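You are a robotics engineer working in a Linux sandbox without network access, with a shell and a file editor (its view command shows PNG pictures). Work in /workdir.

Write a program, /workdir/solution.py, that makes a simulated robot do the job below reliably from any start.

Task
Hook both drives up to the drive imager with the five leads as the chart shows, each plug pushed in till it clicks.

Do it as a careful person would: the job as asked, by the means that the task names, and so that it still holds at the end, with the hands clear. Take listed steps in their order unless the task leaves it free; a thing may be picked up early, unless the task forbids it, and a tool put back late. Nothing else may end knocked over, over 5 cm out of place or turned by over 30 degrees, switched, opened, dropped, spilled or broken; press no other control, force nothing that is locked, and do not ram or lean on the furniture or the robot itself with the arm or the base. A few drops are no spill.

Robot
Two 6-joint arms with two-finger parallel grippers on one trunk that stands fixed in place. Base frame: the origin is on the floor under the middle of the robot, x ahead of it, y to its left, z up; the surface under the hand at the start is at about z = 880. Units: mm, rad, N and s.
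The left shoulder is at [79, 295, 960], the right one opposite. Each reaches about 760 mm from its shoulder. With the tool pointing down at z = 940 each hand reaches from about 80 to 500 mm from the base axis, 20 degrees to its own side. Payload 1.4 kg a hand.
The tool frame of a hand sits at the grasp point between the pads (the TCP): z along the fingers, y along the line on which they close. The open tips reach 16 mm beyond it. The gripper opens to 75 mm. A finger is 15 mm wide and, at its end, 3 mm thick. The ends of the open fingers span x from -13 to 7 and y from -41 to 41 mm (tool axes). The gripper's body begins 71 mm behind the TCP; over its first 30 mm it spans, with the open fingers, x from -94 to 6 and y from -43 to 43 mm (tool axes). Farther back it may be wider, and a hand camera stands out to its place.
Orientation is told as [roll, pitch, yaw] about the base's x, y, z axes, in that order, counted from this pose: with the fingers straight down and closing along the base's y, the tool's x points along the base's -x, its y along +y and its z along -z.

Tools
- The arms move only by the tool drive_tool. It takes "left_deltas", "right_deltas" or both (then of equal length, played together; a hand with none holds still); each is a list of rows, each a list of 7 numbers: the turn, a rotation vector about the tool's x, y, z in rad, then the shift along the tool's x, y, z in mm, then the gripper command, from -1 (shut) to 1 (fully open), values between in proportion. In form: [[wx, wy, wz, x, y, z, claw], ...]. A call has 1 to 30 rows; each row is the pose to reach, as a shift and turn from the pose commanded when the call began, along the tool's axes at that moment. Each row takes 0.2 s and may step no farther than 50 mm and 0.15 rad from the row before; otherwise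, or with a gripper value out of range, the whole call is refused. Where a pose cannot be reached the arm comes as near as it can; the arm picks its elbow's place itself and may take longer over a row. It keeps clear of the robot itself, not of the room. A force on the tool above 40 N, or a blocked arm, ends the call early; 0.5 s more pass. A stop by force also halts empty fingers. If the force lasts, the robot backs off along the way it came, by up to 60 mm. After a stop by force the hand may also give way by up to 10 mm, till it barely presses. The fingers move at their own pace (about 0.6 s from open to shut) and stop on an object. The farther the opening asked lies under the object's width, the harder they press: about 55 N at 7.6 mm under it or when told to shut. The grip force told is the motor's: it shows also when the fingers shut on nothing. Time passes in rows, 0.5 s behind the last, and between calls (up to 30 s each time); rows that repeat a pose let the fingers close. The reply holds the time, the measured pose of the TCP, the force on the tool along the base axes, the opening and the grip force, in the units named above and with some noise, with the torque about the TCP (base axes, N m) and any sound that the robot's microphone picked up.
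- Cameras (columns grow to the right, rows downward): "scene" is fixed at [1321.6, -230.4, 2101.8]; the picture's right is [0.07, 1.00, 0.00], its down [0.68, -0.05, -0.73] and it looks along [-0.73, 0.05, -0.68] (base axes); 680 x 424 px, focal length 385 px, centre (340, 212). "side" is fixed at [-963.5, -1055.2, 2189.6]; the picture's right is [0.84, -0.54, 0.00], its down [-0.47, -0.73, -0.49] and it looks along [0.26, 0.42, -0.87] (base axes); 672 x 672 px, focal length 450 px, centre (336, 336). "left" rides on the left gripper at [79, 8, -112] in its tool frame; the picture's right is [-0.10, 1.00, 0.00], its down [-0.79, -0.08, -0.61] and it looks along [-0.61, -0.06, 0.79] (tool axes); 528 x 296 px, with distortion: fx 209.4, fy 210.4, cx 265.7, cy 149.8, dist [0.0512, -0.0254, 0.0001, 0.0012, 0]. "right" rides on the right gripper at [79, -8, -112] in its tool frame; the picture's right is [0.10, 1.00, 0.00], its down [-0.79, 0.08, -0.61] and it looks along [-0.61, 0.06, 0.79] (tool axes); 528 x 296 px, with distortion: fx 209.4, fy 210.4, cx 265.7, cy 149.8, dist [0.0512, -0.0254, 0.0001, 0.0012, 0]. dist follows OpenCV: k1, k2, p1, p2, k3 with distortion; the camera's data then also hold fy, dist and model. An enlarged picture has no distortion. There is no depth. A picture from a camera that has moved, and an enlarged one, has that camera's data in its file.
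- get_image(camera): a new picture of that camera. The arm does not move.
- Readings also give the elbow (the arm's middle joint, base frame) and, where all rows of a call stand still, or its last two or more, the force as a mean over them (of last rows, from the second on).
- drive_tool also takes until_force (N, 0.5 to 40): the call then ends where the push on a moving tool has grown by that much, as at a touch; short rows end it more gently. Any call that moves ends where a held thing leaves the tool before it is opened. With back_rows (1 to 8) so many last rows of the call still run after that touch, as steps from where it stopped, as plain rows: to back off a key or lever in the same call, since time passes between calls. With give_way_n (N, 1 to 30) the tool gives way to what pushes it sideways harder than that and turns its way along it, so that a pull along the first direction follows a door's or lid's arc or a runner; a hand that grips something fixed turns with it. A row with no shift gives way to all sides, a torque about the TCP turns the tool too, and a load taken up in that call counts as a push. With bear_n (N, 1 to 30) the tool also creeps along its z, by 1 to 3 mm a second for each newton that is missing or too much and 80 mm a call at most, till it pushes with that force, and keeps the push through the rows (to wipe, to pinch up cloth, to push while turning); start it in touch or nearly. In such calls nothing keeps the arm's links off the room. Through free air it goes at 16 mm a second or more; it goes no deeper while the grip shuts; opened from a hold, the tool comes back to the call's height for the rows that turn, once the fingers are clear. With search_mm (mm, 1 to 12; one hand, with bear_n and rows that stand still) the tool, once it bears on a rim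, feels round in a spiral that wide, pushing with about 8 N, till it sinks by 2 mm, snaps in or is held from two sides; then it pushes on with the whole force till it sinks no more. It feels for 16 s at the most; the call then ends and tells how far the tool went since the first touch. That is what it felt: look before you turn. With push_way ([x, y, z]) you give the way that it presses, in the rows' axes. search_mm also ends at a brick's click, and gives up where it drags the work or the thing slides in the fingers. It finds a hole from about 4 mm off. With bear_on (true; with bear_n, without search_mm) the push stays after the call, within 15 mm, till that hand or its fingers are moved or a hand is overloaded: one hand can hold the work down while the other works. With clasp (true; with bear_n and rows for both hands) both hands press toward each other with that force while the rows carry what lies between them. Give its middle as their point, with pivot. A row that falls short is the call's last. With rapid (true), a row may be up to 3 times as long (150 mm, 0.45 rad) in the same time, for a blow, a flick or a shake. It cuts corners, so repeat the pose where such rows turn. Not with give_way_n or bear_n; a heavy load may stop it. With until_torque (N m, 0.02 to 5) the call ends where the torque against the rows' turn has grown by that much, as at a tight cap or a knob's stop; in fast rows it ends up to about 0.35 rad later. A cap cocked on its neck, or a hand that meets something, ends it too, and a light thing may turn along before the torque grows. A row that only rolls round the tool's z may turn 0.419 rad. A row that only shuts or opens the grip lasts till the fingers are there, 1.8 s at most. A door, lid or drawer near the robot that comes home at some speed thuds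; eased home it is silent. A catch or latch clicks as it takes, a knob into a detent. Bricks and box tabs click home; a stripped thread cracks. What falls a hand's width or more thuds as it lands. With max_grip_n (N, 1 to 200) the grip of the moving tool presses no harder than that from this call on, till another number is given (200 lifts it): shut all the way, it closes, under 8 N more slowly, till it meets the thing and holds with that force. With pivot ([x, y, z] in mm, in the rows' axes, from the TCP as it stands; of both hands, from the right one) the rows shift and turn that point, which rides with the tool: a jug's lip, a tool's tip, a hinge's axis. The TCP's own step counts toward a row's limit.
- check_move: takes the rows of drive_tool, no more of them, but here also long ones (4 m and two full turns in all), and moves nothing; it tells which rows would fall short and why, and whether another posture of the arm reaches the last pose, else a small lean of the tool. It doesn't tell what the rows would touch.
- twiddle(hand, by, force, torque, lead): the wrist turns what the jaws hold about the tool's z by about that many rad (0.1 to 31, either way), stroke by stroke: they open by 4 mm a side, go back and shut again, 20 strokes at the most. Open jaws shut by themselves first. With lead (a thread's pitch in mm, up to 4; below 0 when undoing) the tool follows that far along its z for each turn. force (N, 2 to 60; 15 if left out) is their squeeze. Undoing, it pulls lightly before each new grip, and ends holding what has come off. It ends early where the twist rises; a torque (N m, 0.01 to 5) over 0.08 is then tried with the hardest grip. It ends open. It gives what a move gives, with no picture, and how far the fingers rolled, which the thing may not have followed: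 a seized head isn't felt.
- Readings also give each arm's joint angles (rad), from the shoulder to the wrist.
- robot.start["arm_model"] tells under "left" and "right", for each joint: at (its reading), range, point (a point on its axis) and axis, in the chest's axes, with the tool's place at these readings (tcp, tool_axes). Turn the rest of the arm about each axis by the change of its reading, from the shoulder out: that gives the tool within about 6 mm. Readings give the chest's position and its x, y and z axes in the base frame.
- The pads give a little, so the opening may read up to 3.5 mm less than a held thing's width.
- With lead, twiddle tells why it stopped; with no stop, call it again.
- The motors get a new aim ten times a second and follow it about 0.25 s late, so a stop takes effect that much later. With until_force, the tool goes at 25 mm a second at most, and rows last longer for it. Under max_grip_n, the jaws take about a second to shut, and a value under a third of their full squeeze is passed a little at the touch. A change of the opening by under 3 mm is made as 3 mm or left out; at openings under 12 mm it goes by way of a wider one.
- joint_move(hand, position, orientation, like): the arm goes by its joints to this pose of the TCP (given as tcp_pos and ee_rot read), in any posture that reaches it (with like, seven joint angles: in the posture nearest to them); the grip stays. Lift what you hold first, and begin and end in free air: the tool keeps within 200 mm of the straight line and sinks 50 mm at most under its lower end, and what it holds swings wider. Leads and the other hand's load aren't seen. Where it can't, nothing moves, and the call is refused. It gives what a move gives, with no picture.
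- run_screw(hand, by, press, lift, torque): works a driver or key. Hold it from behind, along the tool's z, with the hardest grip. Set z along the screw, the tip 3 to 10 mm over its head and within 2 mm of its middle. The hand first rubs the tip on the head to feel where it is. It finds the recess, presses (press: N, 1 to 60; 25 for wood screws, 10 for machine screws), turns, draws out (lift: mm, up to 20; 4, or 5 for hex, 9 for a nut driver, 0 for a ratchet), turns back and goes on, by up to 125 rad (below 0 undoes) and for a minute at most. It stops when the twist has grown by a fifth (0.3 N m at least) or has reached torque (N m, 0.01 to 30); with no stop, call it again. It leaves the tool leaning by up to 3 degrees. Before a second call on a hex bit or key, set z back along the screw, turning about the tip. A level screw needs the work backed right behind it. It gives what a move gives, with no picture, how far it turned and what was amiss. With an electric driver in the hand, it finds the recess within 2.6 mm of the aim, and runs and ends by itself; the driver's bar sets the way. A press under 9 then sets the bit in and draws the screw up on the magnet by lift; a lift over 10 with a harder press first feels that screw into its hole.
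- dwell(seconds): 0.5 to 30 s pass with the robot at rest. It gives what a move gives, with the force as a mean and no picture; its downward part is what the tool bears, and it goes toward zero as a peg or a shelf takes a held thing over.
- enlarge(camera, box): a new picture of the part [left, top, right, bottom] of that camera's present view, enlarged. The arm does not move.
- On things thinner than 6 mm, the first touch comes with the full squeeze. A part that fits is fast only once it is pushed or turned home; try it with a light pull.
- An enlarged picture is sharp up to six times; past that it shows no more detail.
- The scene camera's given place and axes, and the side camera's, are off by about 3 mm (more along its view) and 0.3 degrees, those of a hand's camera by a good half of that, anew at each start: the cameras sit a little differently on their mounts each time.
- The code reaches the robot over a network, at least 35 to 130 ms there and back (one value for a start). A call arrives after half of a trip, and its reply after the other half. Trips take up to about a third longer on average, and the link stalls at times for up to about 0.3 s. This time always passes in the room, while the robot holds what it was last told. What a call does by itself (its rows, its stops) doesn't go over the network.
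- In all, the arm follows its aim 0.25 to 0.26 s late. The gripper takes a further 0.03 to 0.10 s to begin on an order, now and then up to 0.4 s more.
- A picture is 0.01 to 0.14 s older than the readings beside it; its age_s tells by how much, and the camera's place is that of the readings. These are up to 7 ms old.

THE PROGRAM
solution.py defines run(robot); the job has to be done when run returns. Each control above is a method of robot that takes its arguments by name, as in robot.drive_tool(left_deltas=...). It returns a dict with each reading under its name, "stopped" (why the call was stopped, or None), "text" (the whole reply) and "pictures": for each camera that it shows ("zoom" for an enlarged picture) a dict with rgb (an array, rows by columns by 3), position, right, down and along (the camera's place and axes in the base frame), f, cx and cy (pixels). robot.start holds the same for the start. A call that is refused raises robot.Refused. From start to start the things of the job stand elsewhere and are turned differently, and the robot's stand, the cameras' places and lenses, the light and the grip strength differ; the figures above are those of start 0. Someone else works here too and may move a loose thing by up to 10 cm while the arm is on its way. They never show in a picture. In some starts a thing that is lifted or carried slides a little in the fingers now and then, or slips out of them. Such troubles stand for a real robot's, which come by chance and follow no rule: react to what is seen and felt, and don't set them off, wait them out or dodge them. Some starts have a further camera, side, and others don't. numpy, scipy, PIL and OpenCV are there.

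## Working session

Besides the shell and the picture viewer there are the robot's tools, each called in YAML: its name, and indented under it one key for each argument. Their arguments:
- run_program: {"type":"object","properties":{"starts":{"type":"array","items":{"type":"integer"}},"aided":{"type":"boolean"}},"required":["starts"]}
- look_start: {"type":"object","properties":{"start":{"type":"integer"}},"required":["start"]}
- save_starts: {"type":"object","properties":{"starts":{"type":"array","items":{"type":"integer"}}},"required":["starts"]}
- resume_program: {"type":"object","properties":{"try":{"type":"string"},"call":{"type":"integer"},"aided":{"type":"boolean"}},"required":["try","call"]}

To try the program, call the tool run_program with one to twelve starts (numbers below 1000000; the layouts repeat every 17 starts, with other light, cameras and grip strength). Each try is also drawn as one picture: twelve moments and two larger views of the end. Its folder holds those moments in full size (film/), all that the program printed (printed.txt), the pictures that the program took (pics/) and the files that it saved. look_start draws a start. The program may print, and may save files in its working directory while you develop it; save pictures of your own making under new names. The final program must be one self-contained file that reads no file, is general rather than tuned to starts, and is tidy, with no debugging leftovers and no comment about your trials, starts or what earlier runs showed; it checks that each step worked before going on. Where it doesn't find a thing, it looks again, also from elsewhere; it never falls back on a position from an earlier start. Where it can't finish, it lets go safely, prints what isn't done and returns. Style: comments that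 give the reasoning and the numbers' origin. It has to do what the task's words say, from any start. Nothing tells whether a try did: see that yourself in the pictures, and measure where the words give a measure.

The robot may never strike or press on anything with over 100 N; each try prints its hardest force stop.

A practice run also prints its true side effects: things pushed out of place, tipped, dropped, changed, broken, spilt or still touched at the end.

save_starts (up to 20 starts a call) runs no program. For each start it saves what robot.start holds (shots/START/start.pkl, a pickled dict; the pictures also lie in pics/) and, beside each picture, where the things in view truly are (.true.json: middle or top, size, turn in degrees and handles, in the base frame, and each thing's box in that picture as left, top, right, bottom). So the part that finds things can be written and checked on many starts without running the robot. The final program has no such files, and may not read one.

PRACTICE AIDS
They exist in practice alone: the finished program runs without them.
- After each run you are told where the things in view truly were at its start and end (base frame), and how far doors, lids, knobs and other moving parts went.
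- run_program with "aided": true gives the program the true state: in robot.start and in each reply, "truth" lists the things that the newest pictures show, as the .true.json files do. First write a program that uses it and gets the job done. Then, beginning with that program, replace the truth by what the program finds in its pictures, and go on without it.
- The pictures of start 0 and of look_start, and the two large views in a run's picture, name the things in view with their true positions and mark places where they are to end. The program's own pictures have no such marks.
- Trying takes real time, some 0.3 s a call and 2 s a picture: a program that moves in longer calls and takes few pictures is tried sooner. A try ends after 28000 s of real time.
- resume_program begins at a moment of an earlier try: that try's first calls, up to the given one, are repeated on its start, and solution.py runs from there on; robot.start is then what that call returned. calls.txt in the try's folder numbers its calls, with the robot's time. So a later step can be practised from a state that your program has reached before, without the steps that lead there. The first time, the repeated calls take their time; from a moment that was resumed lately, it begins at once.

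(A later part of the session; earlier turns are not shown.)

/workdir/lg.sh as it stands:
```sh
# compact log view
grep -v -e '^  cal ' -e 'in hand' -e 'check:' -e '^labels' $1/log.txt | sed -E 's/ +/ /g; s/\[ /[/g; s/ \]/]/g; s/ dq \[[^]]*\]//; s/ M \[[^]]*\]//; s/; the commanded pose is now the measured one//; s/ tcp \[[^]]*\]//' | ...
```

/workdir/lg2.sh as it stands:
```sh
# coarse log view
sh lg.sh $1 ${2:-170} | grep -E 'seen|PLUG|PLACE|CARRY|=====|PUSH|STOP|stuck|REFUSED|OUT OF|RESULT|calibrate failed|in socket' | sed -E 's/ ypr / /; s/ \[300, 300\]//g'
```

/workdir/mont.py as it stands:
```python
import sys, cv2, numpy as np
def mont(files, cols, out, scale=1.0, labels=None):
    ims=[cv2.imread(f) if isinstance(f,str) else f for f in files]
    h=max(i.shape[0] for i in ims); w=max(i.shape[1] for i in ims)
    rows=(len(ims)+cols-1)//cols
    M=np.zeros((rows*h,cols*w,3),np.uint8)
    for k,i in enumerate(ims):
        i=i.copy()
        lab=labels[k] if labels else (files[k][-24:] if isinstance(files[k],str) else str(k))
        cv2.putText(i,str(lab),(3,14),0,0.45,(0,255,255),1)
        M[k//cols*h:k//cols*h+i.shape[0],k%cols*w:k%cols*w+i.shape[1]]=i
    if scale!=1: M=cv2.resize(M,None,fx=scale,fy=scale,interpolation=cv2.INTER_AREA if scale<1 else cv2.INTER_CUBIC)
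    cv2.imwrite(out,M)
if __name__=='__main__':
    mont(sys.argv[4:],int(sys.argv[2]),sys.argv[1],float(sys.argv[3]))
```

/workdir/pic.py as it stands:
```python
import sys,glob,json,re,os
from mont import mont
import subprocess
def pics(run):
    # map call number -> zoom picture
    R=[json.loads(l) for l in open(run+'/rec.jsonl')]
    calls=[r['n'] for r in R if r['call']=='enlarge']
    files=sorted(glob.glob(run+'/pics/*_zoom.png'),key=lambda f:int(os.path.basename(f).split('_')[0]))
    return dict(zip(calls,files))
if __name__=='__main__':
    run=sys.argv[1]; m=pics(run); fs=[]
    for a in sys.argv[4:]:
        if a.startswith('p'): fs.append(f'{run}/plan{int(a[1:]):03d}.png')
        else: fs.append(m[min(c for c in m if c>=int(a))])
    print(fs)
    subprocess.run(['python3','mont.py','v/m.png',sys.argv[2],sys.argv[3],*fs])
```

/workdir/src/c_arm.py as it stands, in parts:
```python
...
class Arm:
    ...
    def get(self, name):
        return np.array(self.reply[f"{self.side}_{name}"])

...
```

View /workdir/v/a.png

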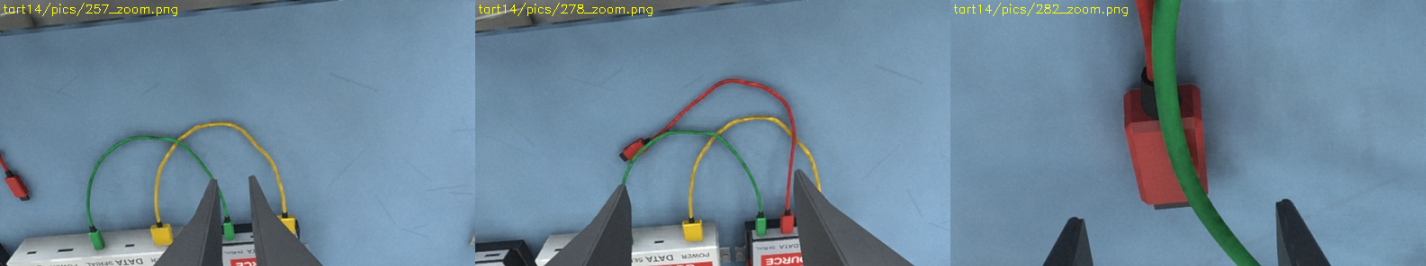

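```bash
cd /workdir; python3 - <<'EOF'
import json
R=[json.loads(l) for l in open('runs/023_start14/rec.jsonl')]
for r in R:
    if 256<r['n']<264: print(r['n'],r['call'],r['r'].get('heard'),r['r']['left_tcp_pos'],r['r']['left_wrist_force'],r['r']['left_width'])
EOF
sh lg2.sh runs/023_start4 175 | head -60; sh lg.sh runs/023_start14 190 | sed -n '/^133 seen/,/^193 seen/p' | cut -c1-130 | head -42
```

```text
257 drive_tool None [459.8, 5.2, 790.4] [-0.4, -1.6, -1.7] 14.0
258 drive_tool None [460.3, 5.1, 790.9] [0.6, -2.6, -2.8] 14.0
259 drive_tool snap [460.1, 5.3, 790.8] [1.5, -0.9, -2.8] 14.0
260 drive_tool None [458.4, 3.8, 790.2] [2.4, -2.3, 3.0] 14.0
261 drive_tool None [455.6, 6.1, 787.9] [-0.6, 0.0, 0.0] 24.9
262 drive_tool None [436.7, 6.5, 859.0] [1.8, -2.3, -1.2] 24.9
263 drive_tool None [278.7, 159.8, 997.7] [1.2, -0.6, 0.2] 74.5
===== ('source power', 'imager source power')
20 seen blue (-113,98,-12) (-101,153,-13) | green (-86,-6,25) (-110,43,26) | red (-72,-119,24) (-49,-171,23) | yellow (48,383,-23) (28,331,-22
CARRY blue [-107.27 126.3] by left at [-257.34 143.16] longer 162.0 lean 0.0 to 288.0 cost 22 519
49 seen blue (-71,274,-24) (-84,223,-16) | green (-86,-6,26) (-111,43,25) | red (-49,-171,23) (-72,-119,24) | yellow (48,384,-23) (27,332,-22)
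CARRY blue [-78. 248.89] by left at [-217.25 302.41] longer 150.0 lean 0.0 to 288.0 cost 0 534
STOP stopped in row 3 (left hand): the force on the tool passed its limit at 43 N (the readings are from after the stop)
75 seen blue (-72,336,6) (-65,242,-5) | green (-110,43,25) (-86,-6,26) | red (-49,-170,23) (-72,-119,24) | yellow (48,384,-23) (28,332,-28) [3
CARRY blue [-68.83 289.18] by left at [-217.2 288.43] longer 150.0 lean 0.0 to 300.0 cost 0 465
100 seen blue (-74,336,0) (-71,252,-5) | green (-110,43,26) (-85,-6,25) | red (-49,-171,23) (-72,-119,24) | yellow (49,384,-22) (28,332,-29) [
CARRY blue [-73.16 294.53] by left at [-221.26 296.15] longer 150.0 lean 0.0 to 300.0 cost 0 506
125 seen blue (-72,342,3) (-73,264,0) | green (-86,-6,26) (-110,43,26) | red (-72,-119,24) (-49,-171,23) | yellow (48,383,-23) (28,333,-31) [3
CARRY blue [-72.84 303.61] by left at [-221.48 301.2] longer 150.0 lean 0.0 to 300.0 cost 0 506
150 seen blue (-203,131,-86) (-69,302,-9) | green (-110,43,26) (-86,-6,25) | red (-49,-171,23) (-72,-119,24) | yellow (30,332,-29) (49,383,-23
CARRY yellow [40.17 358.22] by left at [-100.46 418.91] longer 150.0 lean 0.0 to 402.0 cost 10 160
175 seen blue (-70,302,-9) (-204,132,-86) | green (-111,44,26) (-85,-6,25) | red (-49,-171,23) (-72,-119,24) | yellow (-80,355,-2) (-57,435,2)
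CARRY yellow [-68.98 395.96] by left at [-216.04 413.54] longer 150.0 lean 0.0 to 414.0 cost 10 170
200 seen blue (-69,302,-9) (-203,132,-86) | green (-86,-6,26) (-110,43,26) | red (-49,-171,24) (-72,-119,23) | yellow (-77,353,-8) (-61,434,-2
CARRY yellow [-69.22 394.08] by left at [-217.03 416.2] longer 150.0 lean 0.0 to 390.0 cost 10 197
225 seen blue (-69,302,-9) (-204,132,-86) | green (-110,44,26) (-85,-6,25) | red (-49,-171,23) (-72,-119,24) | yellow (-62,412,-2) (-77,334,-8
CARRY yellow [-69.81 373.49] by left at [-217.63 396.5] longer 150.0 lean 0.0 to 402.0 cost 10 200
250 seen blue (-204,132,-86) (-69,302,-9) | green (-110,44,26) (-85,-6,26) | red (-49,-171,23) (-72,-119,24) | yellow (-74,347,-7) (-61,426,-2
CARRY yellow [-68.02 387.09] by left at [-216.5 404.4] longer 150.0 lean 0.0 to 414.0 cost 0 200
STOP stopped in row 1 (left hand): the force on the tool passed its limit at 40 N (the readings are from after the stop)
 CARRY FAILED
273 seen blue (-203,132,-86) (-69,303,-9) | green (-110,44,26) (-85,-6,25) | red (-49,-171,24) (-72,-119,24) | yellow (-78,348,-6) (-62,427,-1
CARRY yellow [-70.25 388.09] by left at [-218.25 408.8] longer 150.0 lean 0.0 to 414.0 cost 90 290
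298 seen blue (-69,302,-9) (-204,132,-86) | green (-111,43,26) (-86,-7,25) | red (-49,-171,23) (-72,-119,24) | yellow (-63,442,0) (-75,361,-5)
CARRY yellow [-69.3 401.89] by left at [-218.26 416.99] longer 150.0 lean 0.0 to 402.0 cost 90 320
===== ('source serial', 'imager source serial')
323 seen blue (-69,302,-9) (-203,132,-86) | green (-86,-6,26) (-110,43,26) | red (-49,-171,23) (-72,-119,24) | yellow (-75,345,-8) (-59,428,-1
PLUG green [-86.1 -6.6 5.7] [26.3 -1.4 0.] to 3 right tilt 0.5
 PUSH OK False
347 seen blue (-69,302,-9) (-203,132,-87) | green (-97,70,43) [300] | red (-72,-120,24) (-50,-171,24) [108, 48] | yellow (-75,345,-7) [36]
PLUG green [-97.3 70.7 5.5] [43.4 -0.3 1.] to 177.0 left tilt 0.5
STOP stopped in row 6 (left hand): the arm was blocked
 PUSH OK False
===== ('source data', 'imager source data')
378 seen blue (-69,302,-9) (-203,131,-86) | red (-49,-171,23) (-72,-119,24) | yellow (-75,345,-8) (-59,429,-1) | yellow (-43,-229,14) (-28,-28
PLUG red [-72.3 -119.8 5.2] [24.3 -0.1 1.] to 210.0 left tilt 0.5
 PUSH OK False
400 seen blue (-69,303,-9) (-204,132,-86) | red (-108,16,115 SIDE) [0] | yellow (-76,346,-8) [102]
PLACE red [-108.2 16.7 7.6] [115.6 1.1 93.9] to [-85. -45. 5.5] ypr [0. 0. 0.] right [0.3, False] 1
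411 seen blue (-69,302,-9) (-204,132,-86) | red (-108,16,119) [0] | yellow (-75,346,-8) [102]
PLUG red [-108.7 16.4 5.4] [119.8 -0.8 0.2] to 43 right tilt 0.5
421 seen blue (-203,132,-86) (-69,302,-9) | red (-107,16,111) [0] | yellow (-75,345,-8) [102]
PLUG red [-107.4 16.5 5.1] [111.4 -2.9 -0.4] to 43 right tilt 0.5
431 seen blue (-69,302,-9) (-204,132,-86) | red (-107,16,113) [0] | yellow (-75,346,-8) [102]
PLUG red [-107.8 16.4 5.3] [113.2 -1.9 -0.3] to 43 right tilt 0.5
441 seen blue (-69,302,-9) (-204,132,-86) | red (-107,16,111) [0] | yellow (-75,345,-7) [102]
PLUG red [-107.1 16.5 5.3] [111.3 -1.7 -0.] to 43 right tilt 0.5
451 seen blue (-68,301,-9) (-203,132,-86) | red (-107,16,115 SIDE) [0] | yellow (-74,344,-8) [102]
PLACE red [-107.9 16.4 7.5] [115.7 0.1 93.] to [-85. -45. 5.5] ypr [0. 0. 0.] right [0.3, False] 1
462 seen blue (-69,302,-9) (-203,132,-87) | red (-108,16,115 SIDE) [0] | yellow (-75,346,-8) [108]
PLACE red [-108. 16.1 7.6] [115.3 0.2 95.2] to [-85. -45. 5.5] ypr [0. 0. 0.] right [0.3, False] 1
473 seen blue (-69,302,-9) (-203,132,-86) | red (-107,16,114) [0] | yellow (-75,345,-7) [102]
PLUG red [-107.5 16.6 5.4] [114.4 -1.1 1.1] to 43 right tilt 0.5
483 seen blue (-203,132,-86) (-69,301,-9) | red (-107,16,113) [0] | yellow (-75,344,-8) [102]
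PLUG red [-107.6 16.2 5.3] [113.8 -1.1 -1.2] to 43 right tilt 0.5
493 seen blue (-69,302,-9) (-203,132,-86) | red (-107,16,112) [0] | yellow (-75,345,-8) [102]
PLUG red [-107.5 16.7 5.3] [112.7 -1.7 -1.5] to 43 right tilt 0.5
133 seen blue (-76,-221,1) (-71,-289,-4) [300, 300] | green (-40,-17,-2) (-38,38,-2) [300, 300] | red (-81,-141,3) (-84,-85,3) [30
PLUG green [-40.6 -18. 5.7] ypr [-2.1 -0.1 0.7] to 3 right tilt 0.5
 hover [-35.5 -9.8 6.4] ypr [-1.8 -1.5 2.] 0.8877551020408163
 short 5.3 [0.9 -0.29] lag [0.04 -0.56 -4.02] F [-2.2 -1.7 4.2]
 short 5.0 [0.78 -0.07] lag [0.04 -0.56 -4.02] F [-3.9 -2.1 7.9]
139 down right [-41.6 -9.8 22.2] [-1.9 -28.9 0.2] cmd-read [-1.1 -0.5 -16.8] F [-4. -3.2 8.4] w 21.3 0.1 
140 shut right [-36. -2.4 22.6] [-2.8 -30.5 2.3] cmd-read [-7. -7.8 -16.5] F [-1.9 -1. 4.7] w 10.9 59.7 
 tip [-18.3 -3.9 0.3] ypr [-0.2 1.9 -2.] miss [-3.1 -10.1] aim [0. 0.7]
 tip [0.7 -0.1 2.8] ypr [0.3 0. 0.5] miss [-0.09 2.85] aim [0. 0.7]
 tip [-12.4 1.5 1.6] ypr [-0.3 -0.1 1.] miss [2.29 -4.79] aim [0.06 -1.29]
 tip [1.4 -0.4 -0.4] ypr [-0.6 -0.8 0.8] miss [-0.49 -0.06] aim [0.06 -1.29]
 push 18 None 5.2 [-5.9 -1.5 -2.1]
 push 26 None 5.3 [-0.4 1.8 -1.4]
 push 32 None 5.3 [0.5 1.7 -1.4]
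STOP stopped in row 6 (right hand): the arm was blocked (hand on something outside)
 push 38 None 3.8 [-5.2 -2.1 0.2]
 stuck 1.2780421316866857
 PUSH FAILED True
RESYNC [-6.25 -1.64 4.76]
 in socket green 3 [-5. 0.5 -0.1] ypr [-1.5 -0.4 -1.3] 0.82
 short 1.0 [-0.06 -0.58] lag [1.32 0.4 -1.12] F [0. 1.4 0.6]
169 shut left [-26.8 3.6 49.5] [0. -28.7 0.3] cmd-read [2.1 -0.2 -1.] F [-1.1 2.3 1.4] w 11.2 59.8 
 tip [2.7 -0.1 -0.6] ypr [0.4 -4.3 -0.3] miss [0.03 0.33] aim [0. 0.7]
 push 18 None 5.6 [-5.9 4. 0.1]
 push 26 None 7.9 [-4.6 2.4 -1.2]
 push 32 snap 9.5 [2.4 -2.9 -3.]
 in socket green 3 [-0.3 0.1 -0.] ypr [-0.3 -2. -1.] 0.85
185 seen green (-37,37,-4) [300] | red (-82,-142,3) (-84,-86,2) [300, 300]
PLUG green [-37.6 37.8 5.5] ypr [-4.8 0.3 -0.4] to 177.0 left tilt 0.74
 hover [-35.9 37.1 6.9] ypr [-3.8 -1.1 -0.5] 0.8488372093023255
193 seen green (-38,38,-4) [300] | red (-82,-142,3) (-85,-86,2) [300, 300]
```

```bash
cd /workdir; sh lg.sh runs/023_start4 170 | sed -n '/^49 seen/,/^75 seen/p;/^125 seen/,/^150 seen/p;/^250 seen/,/^273 seen/p' | grep -v seen; python3 - <<'EOF'
import json
R=[json.loads(l) for l in open('runs/023_start4/rec.jsonl')]
for r in R:
    if 54<r['n']<64 or 254<r['n']<262 or 133<r['n']<141: print(r['n'],r['call'],len(r['kw'].get('left_deltas',[])),r['r'].get('heard'),r['r'].get('left_tcp_pos'),r['r'].get('left_wrist_force'),r['r'].get('left_width'),(r['r'].get('stopped') or '')[:40])
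EOF
```

```text
CARRY blue [-78. 248.89] by left at [-217.25 302.41] longer 150.0 lean 0.0 to 288.0 cost 0 534
 cord offset [-3.22 1.36]
 short 6.2 [-0.95 0.7] lag [-3.92 0.95 -2.79] F [-4.2 -4.1 23.2]
 short 4.0 [-2.95 0.87] lag [-3.92 0.95 -2.79] F [-6.1 -5.1 33.1]
STOP stopped in row 3 (left hand): the force on the tool passed its limit at 43 N (the readings are from after the stop)
56 down left [-225.2 303.8 19.2] [-112.8 0.3 -1.1] cmd-read [0. 0. 0.] F [-1.6 -2.1 7.6] w 22.0 0.1 stopped in row 3 (left hand): the force on the tool passed its limit a
57 shut left [-221.6 303.2 19.] [-112.9 0.5 -0.4] cmd-read [-3.6 0.7 0.1] F [-1.4 -1.6 9.9] w 2.0 49.8 
60 laid left [-217.1 287.3 19.3] [-90.1 -0.3 0.9] cmd-read [-4.9 0.9 1.6] F [-0.4 0.2 5.8] w 2.0 50.1 
RESYNC [-1.88 1.68 3.55]
CARRY blue [-72.84 303.61] by left at [-221.48 301.2] longer 150.0 lean 0.0 to 300.0 cost 0 506
 cord offset [-3.5 0.14]
 short 5.8 [-0.76 0.98] lag [-2.44 0.61 -2.37] F [-2.5 -3. 18.2]
 short 5.3 [-0.76 0.98] lag [-2.44 0.61 -2.37] F [-4.3 -4.1 26.3]
132 down left [-227.9 301.6 15.4] [-92.5 0.7 -0.5] cmd-read [0.4 -0.6 -13.7] F [-6.2 -5.8 32.7] w 22.5 1.3 
133 shut left [-224.5 301. 15.8] [-92.4 1.2 -0.3] cmd-read [-2.9 0.2 -14.1] F [-3.1 -6.1 31.6] w 2.8 50.0 
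136 laid left [-219.5 296.3 21.7] [-90. 0.1 0.2] cmd-read [-2.4 4. -0.7] F [-0.4 0.3 1.9] w 2.2 49.9 
CARRY yellow [-68.02 387.09] by left at [-216.5 404.4] longer 150.0 lean 0.0 to 414.0 cost 0 200
 cord offset [-6.5 0.05]
 short 6.0 [-1.15 0.18] lag [-2.04 -0.27 -1.48] F [-1.3 -4.3 13.7]
 short 5.7 [-0.76 0.13] lag [-2.04 -0.27 -1.48] F [-5.1 -5.6 21.]
257 down left [-223.7 403.5 17.2] [-90.4 0.5 -0.3] cmd-read [-1.4 -0.2 -14.7] F [-5.3 -6.6 26.6] w 21.8 0.1 
STOP stopped in row 1 (left hand): the force on the tool passed its limit at 40 N (the readings are from after the stop)
258 shut left [-222. 404.1 19.2] [-90.2 0.6 -0.3] cmd-read [0. 0. 0.] F [0.9 -0.8 0.2] w 14.0 0.1 stopped in row 1 (left hand): the force on the tool passed its limit at 
RESYNC [2.12 0.58 4.09]
 CARRY FAILED
55 drive_tool 3 None [258.4, 316.2, 754.5] [-6.1, -5.1, 33.1] 22.5 
56 drive_tool 3 None [257.0, 316.3, 757.6] [-1.6, -2.1, 7.6] 22.0 stopped in row 3 (left hand): the force 
57 drive_tool 4 None [260.6, 315.6, 757.5] [-1.4, -1.6, 9.9] 2.0 
58 drive_tool 2 None [260.9, 316.0, 784.4] [1.0, 0.3, -0.7] 2.0 
59 drive_tool 21 None [443.0, 294.7, 934.1] [1.9, 0.0, 0.9] 2.0 
60 drive_tool 15 None [264.4, 298.7, 757.2] [-0.4, 0.2, 5.8] 2.0 
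61 drive_tool 2 None [272.7, 297.7, 758.2] [1.2, 0.3, 1.7] 30.0 
62 drive_tool 4 None [274.2, 296.1, 865.1] [-0.9, 0.9, -0.8] 30.0 
63 joint_move 0 None [274.2, 296.1, 865.0] [-0.2, 0.1, -0.9] 30.0 
134 drive_tool 3 None [256.8, 312.7, 790.8] [1.1, -0.6, 0.3] 2.2 
135 drive_tool 21 None [443.4, 305.9, 935.9] [2.3, 0.6, -0.7] 2.2 
136 drive_tool 15 None [262.1, 307.5, 760.2] [-0.4, 0.3, 1.9] 2.2 
137 drive_tool 2 None [261.1, 308.0, 759.8] [1.0, 0.4, -0.4] 30.2 
138 drive_tool 4 None [259.5, 307.5, 865.0] [0.2, -0.1, -0.9] 30.2 
139 drive_tool 17 None [234.0, 376.3, 1140.3] [-0.1, -0.8, -0.2] 75.0 
140 drive_tool 0 None [233.9, 376.4, 1140.3] [-0.4, -1.1, -0.5] 75.0 
255 drive_tool 9 None [259.9, 420.1, 757.6] [-1.3, -4.3, 13.7] 22.2 
256 drive_tool 3 None [260.3, 420.0, 757.2] [-5.1, -5.6, 21.0] 21.8 
257 drive_tool 3 None [260.4, 419.9, 756.7] [-5.3, -6.6, 26.6] 21.8 
258 drive_tool 4 None [262.1, 420.4, 758.7] [0.9, -0.8, 0.2] 14.0 stopped in row 1 (left hand): the force 
259 drive_tool 2 None [263.2, 420.4, 758.5] [0.5, -0.9, 2.9] 22.0 
260 drive_tool 5 None [258.7, 419.2, 882.0] [0.5, 0.4, -0.2] 22.0 
261 joint_move 0 None [258.8, 419.3, 882.1] [-0.6, -0.4, 0.2] 22.0 
```

```bash
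cd /workdir; python3 - <<'EOF'
import json,glob,numpy as np
for run in sorted(glob.glob('runs/023_*')):
    R=[json.loads(l) for l in open(run+'/rec.jsonl')]
    out=[]
    for i,r in enumerate(R):
        if r['call']=='enlarge' and R[i-1]['call'] in('drive_tool',) and i+2<len(R):
            for s in('left','right'):
                p=R[i-1]['r'].get(s+'_tcp_pos')
                if s+'_deltas' in R[i-1]['kw'] and 775<p[2]<800 and R[i-1]['r'][s+'_finger_force']<5 and R[i+1]['call']=='drive_tool':
                    seq=[R[j]['r'] for j in range(i+1,i+4) if R[j]['call']=='drive_tool' and R[j]['r'][s+'_finger_force']<5]
                    out.append('%s r%d F%.0f:'%(s[0],np.hypot(p[0]-60,p[1]-(300 if s=='left' else -300)),R[i-1]['r'][s+'_wrist_force'][2])+' '.join('%.0f/%.0f'%(q[s+'_tcp_pos'][2]-740,q[s+'_wrist_force'][2]) for q in seq))
    print(' | '.join(out[:13]))
EOF
python3 pic.py runs/023_start4 2 0.9 123 148
```

```text
r r517 F0:49/0 147/-0 261/0 | r r517 F0:50/0 147/0 263/1 | r r554 F0:28/4 27/5 27/5 | l r276 F0:16/10 16/15 15/19 | l r275 F0:16/10 15/13 15/19 | l r348 F0:19/1 | l r369 F1:18/2 | l r374 F1:18/5 18/6 18/7 | l r395 F1:19/4 19/6 19/7 | l r455 F-0:21/3 20/6 20/7 | l r330 F1:19/5 19/9 18/11 | r r221 F1:16/6 | r r340 F1:16/4 15/6 15/7
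r r469 F1:20/4 20/5 19/8 | l r416 F2:14/5 14/7 14/9 | l r393 F0:18/4 18/5 18/8 | l r371 F2:17/3 17/4 17/4 | r r443 F0:12/4 12/8 12/8 | l r478 F-0:112/1 255/-0 | l r477 F1:19/3 19/3 19/5 | l r535 F1:22/3 21/2 21/3 | l r418 F0:21/4 21/4 21/8 | r r382 F-0:14/4 14/5 14/7 | r r389 F1:11/3 | r r393 F2:11/2 | r r341 F0:10/1
l r215 F2:16/8 15/14 15/20 | l r208 F1:17/23 14/33 18/8 | l r207 F0:16/15 16/24 15/29 | l r201 F1:16/20 16/26 14/30 | l r202 F1:16/18 16/26 14/33 | l r352 F0:17/9 16/10 16/13 | l r248 F1:17/12 17/18 16/25 | l r249 F1:17/11 17/17 16/23 | l r235 F0:17/13 17/19 16/26 | l r241 F1:18/14 17/21 17/27 | l r242 F1:17/14 16/19 16/27 | l r247 F0:17/13 17/20 16/25 | r r443 F1:22/5 22/7 21/10
r r503 F0:19/2 18/4 18/4 | l r296 F1:16/6 16/9 16/13 | l r383 F0:26/3 | l r378 F1:24/2 | l r427 F1:26/3 25/4 25/7 | l r446 F1:27/3 27/5 27/7 | l r507 F0:29/0 27/2 | l r386 F1:26/5 26/5 26/8 | r r392 F0:15/5 15/6 14/8 | r r400 F0:20/3 | r r284 F2:15/3 | r r372 F1:20/0 | r r401 F-0:24/-0
['runs/023_start4/pics/149_zoom.png', 'runs/023_start4/pics/177_zoom.png']
```

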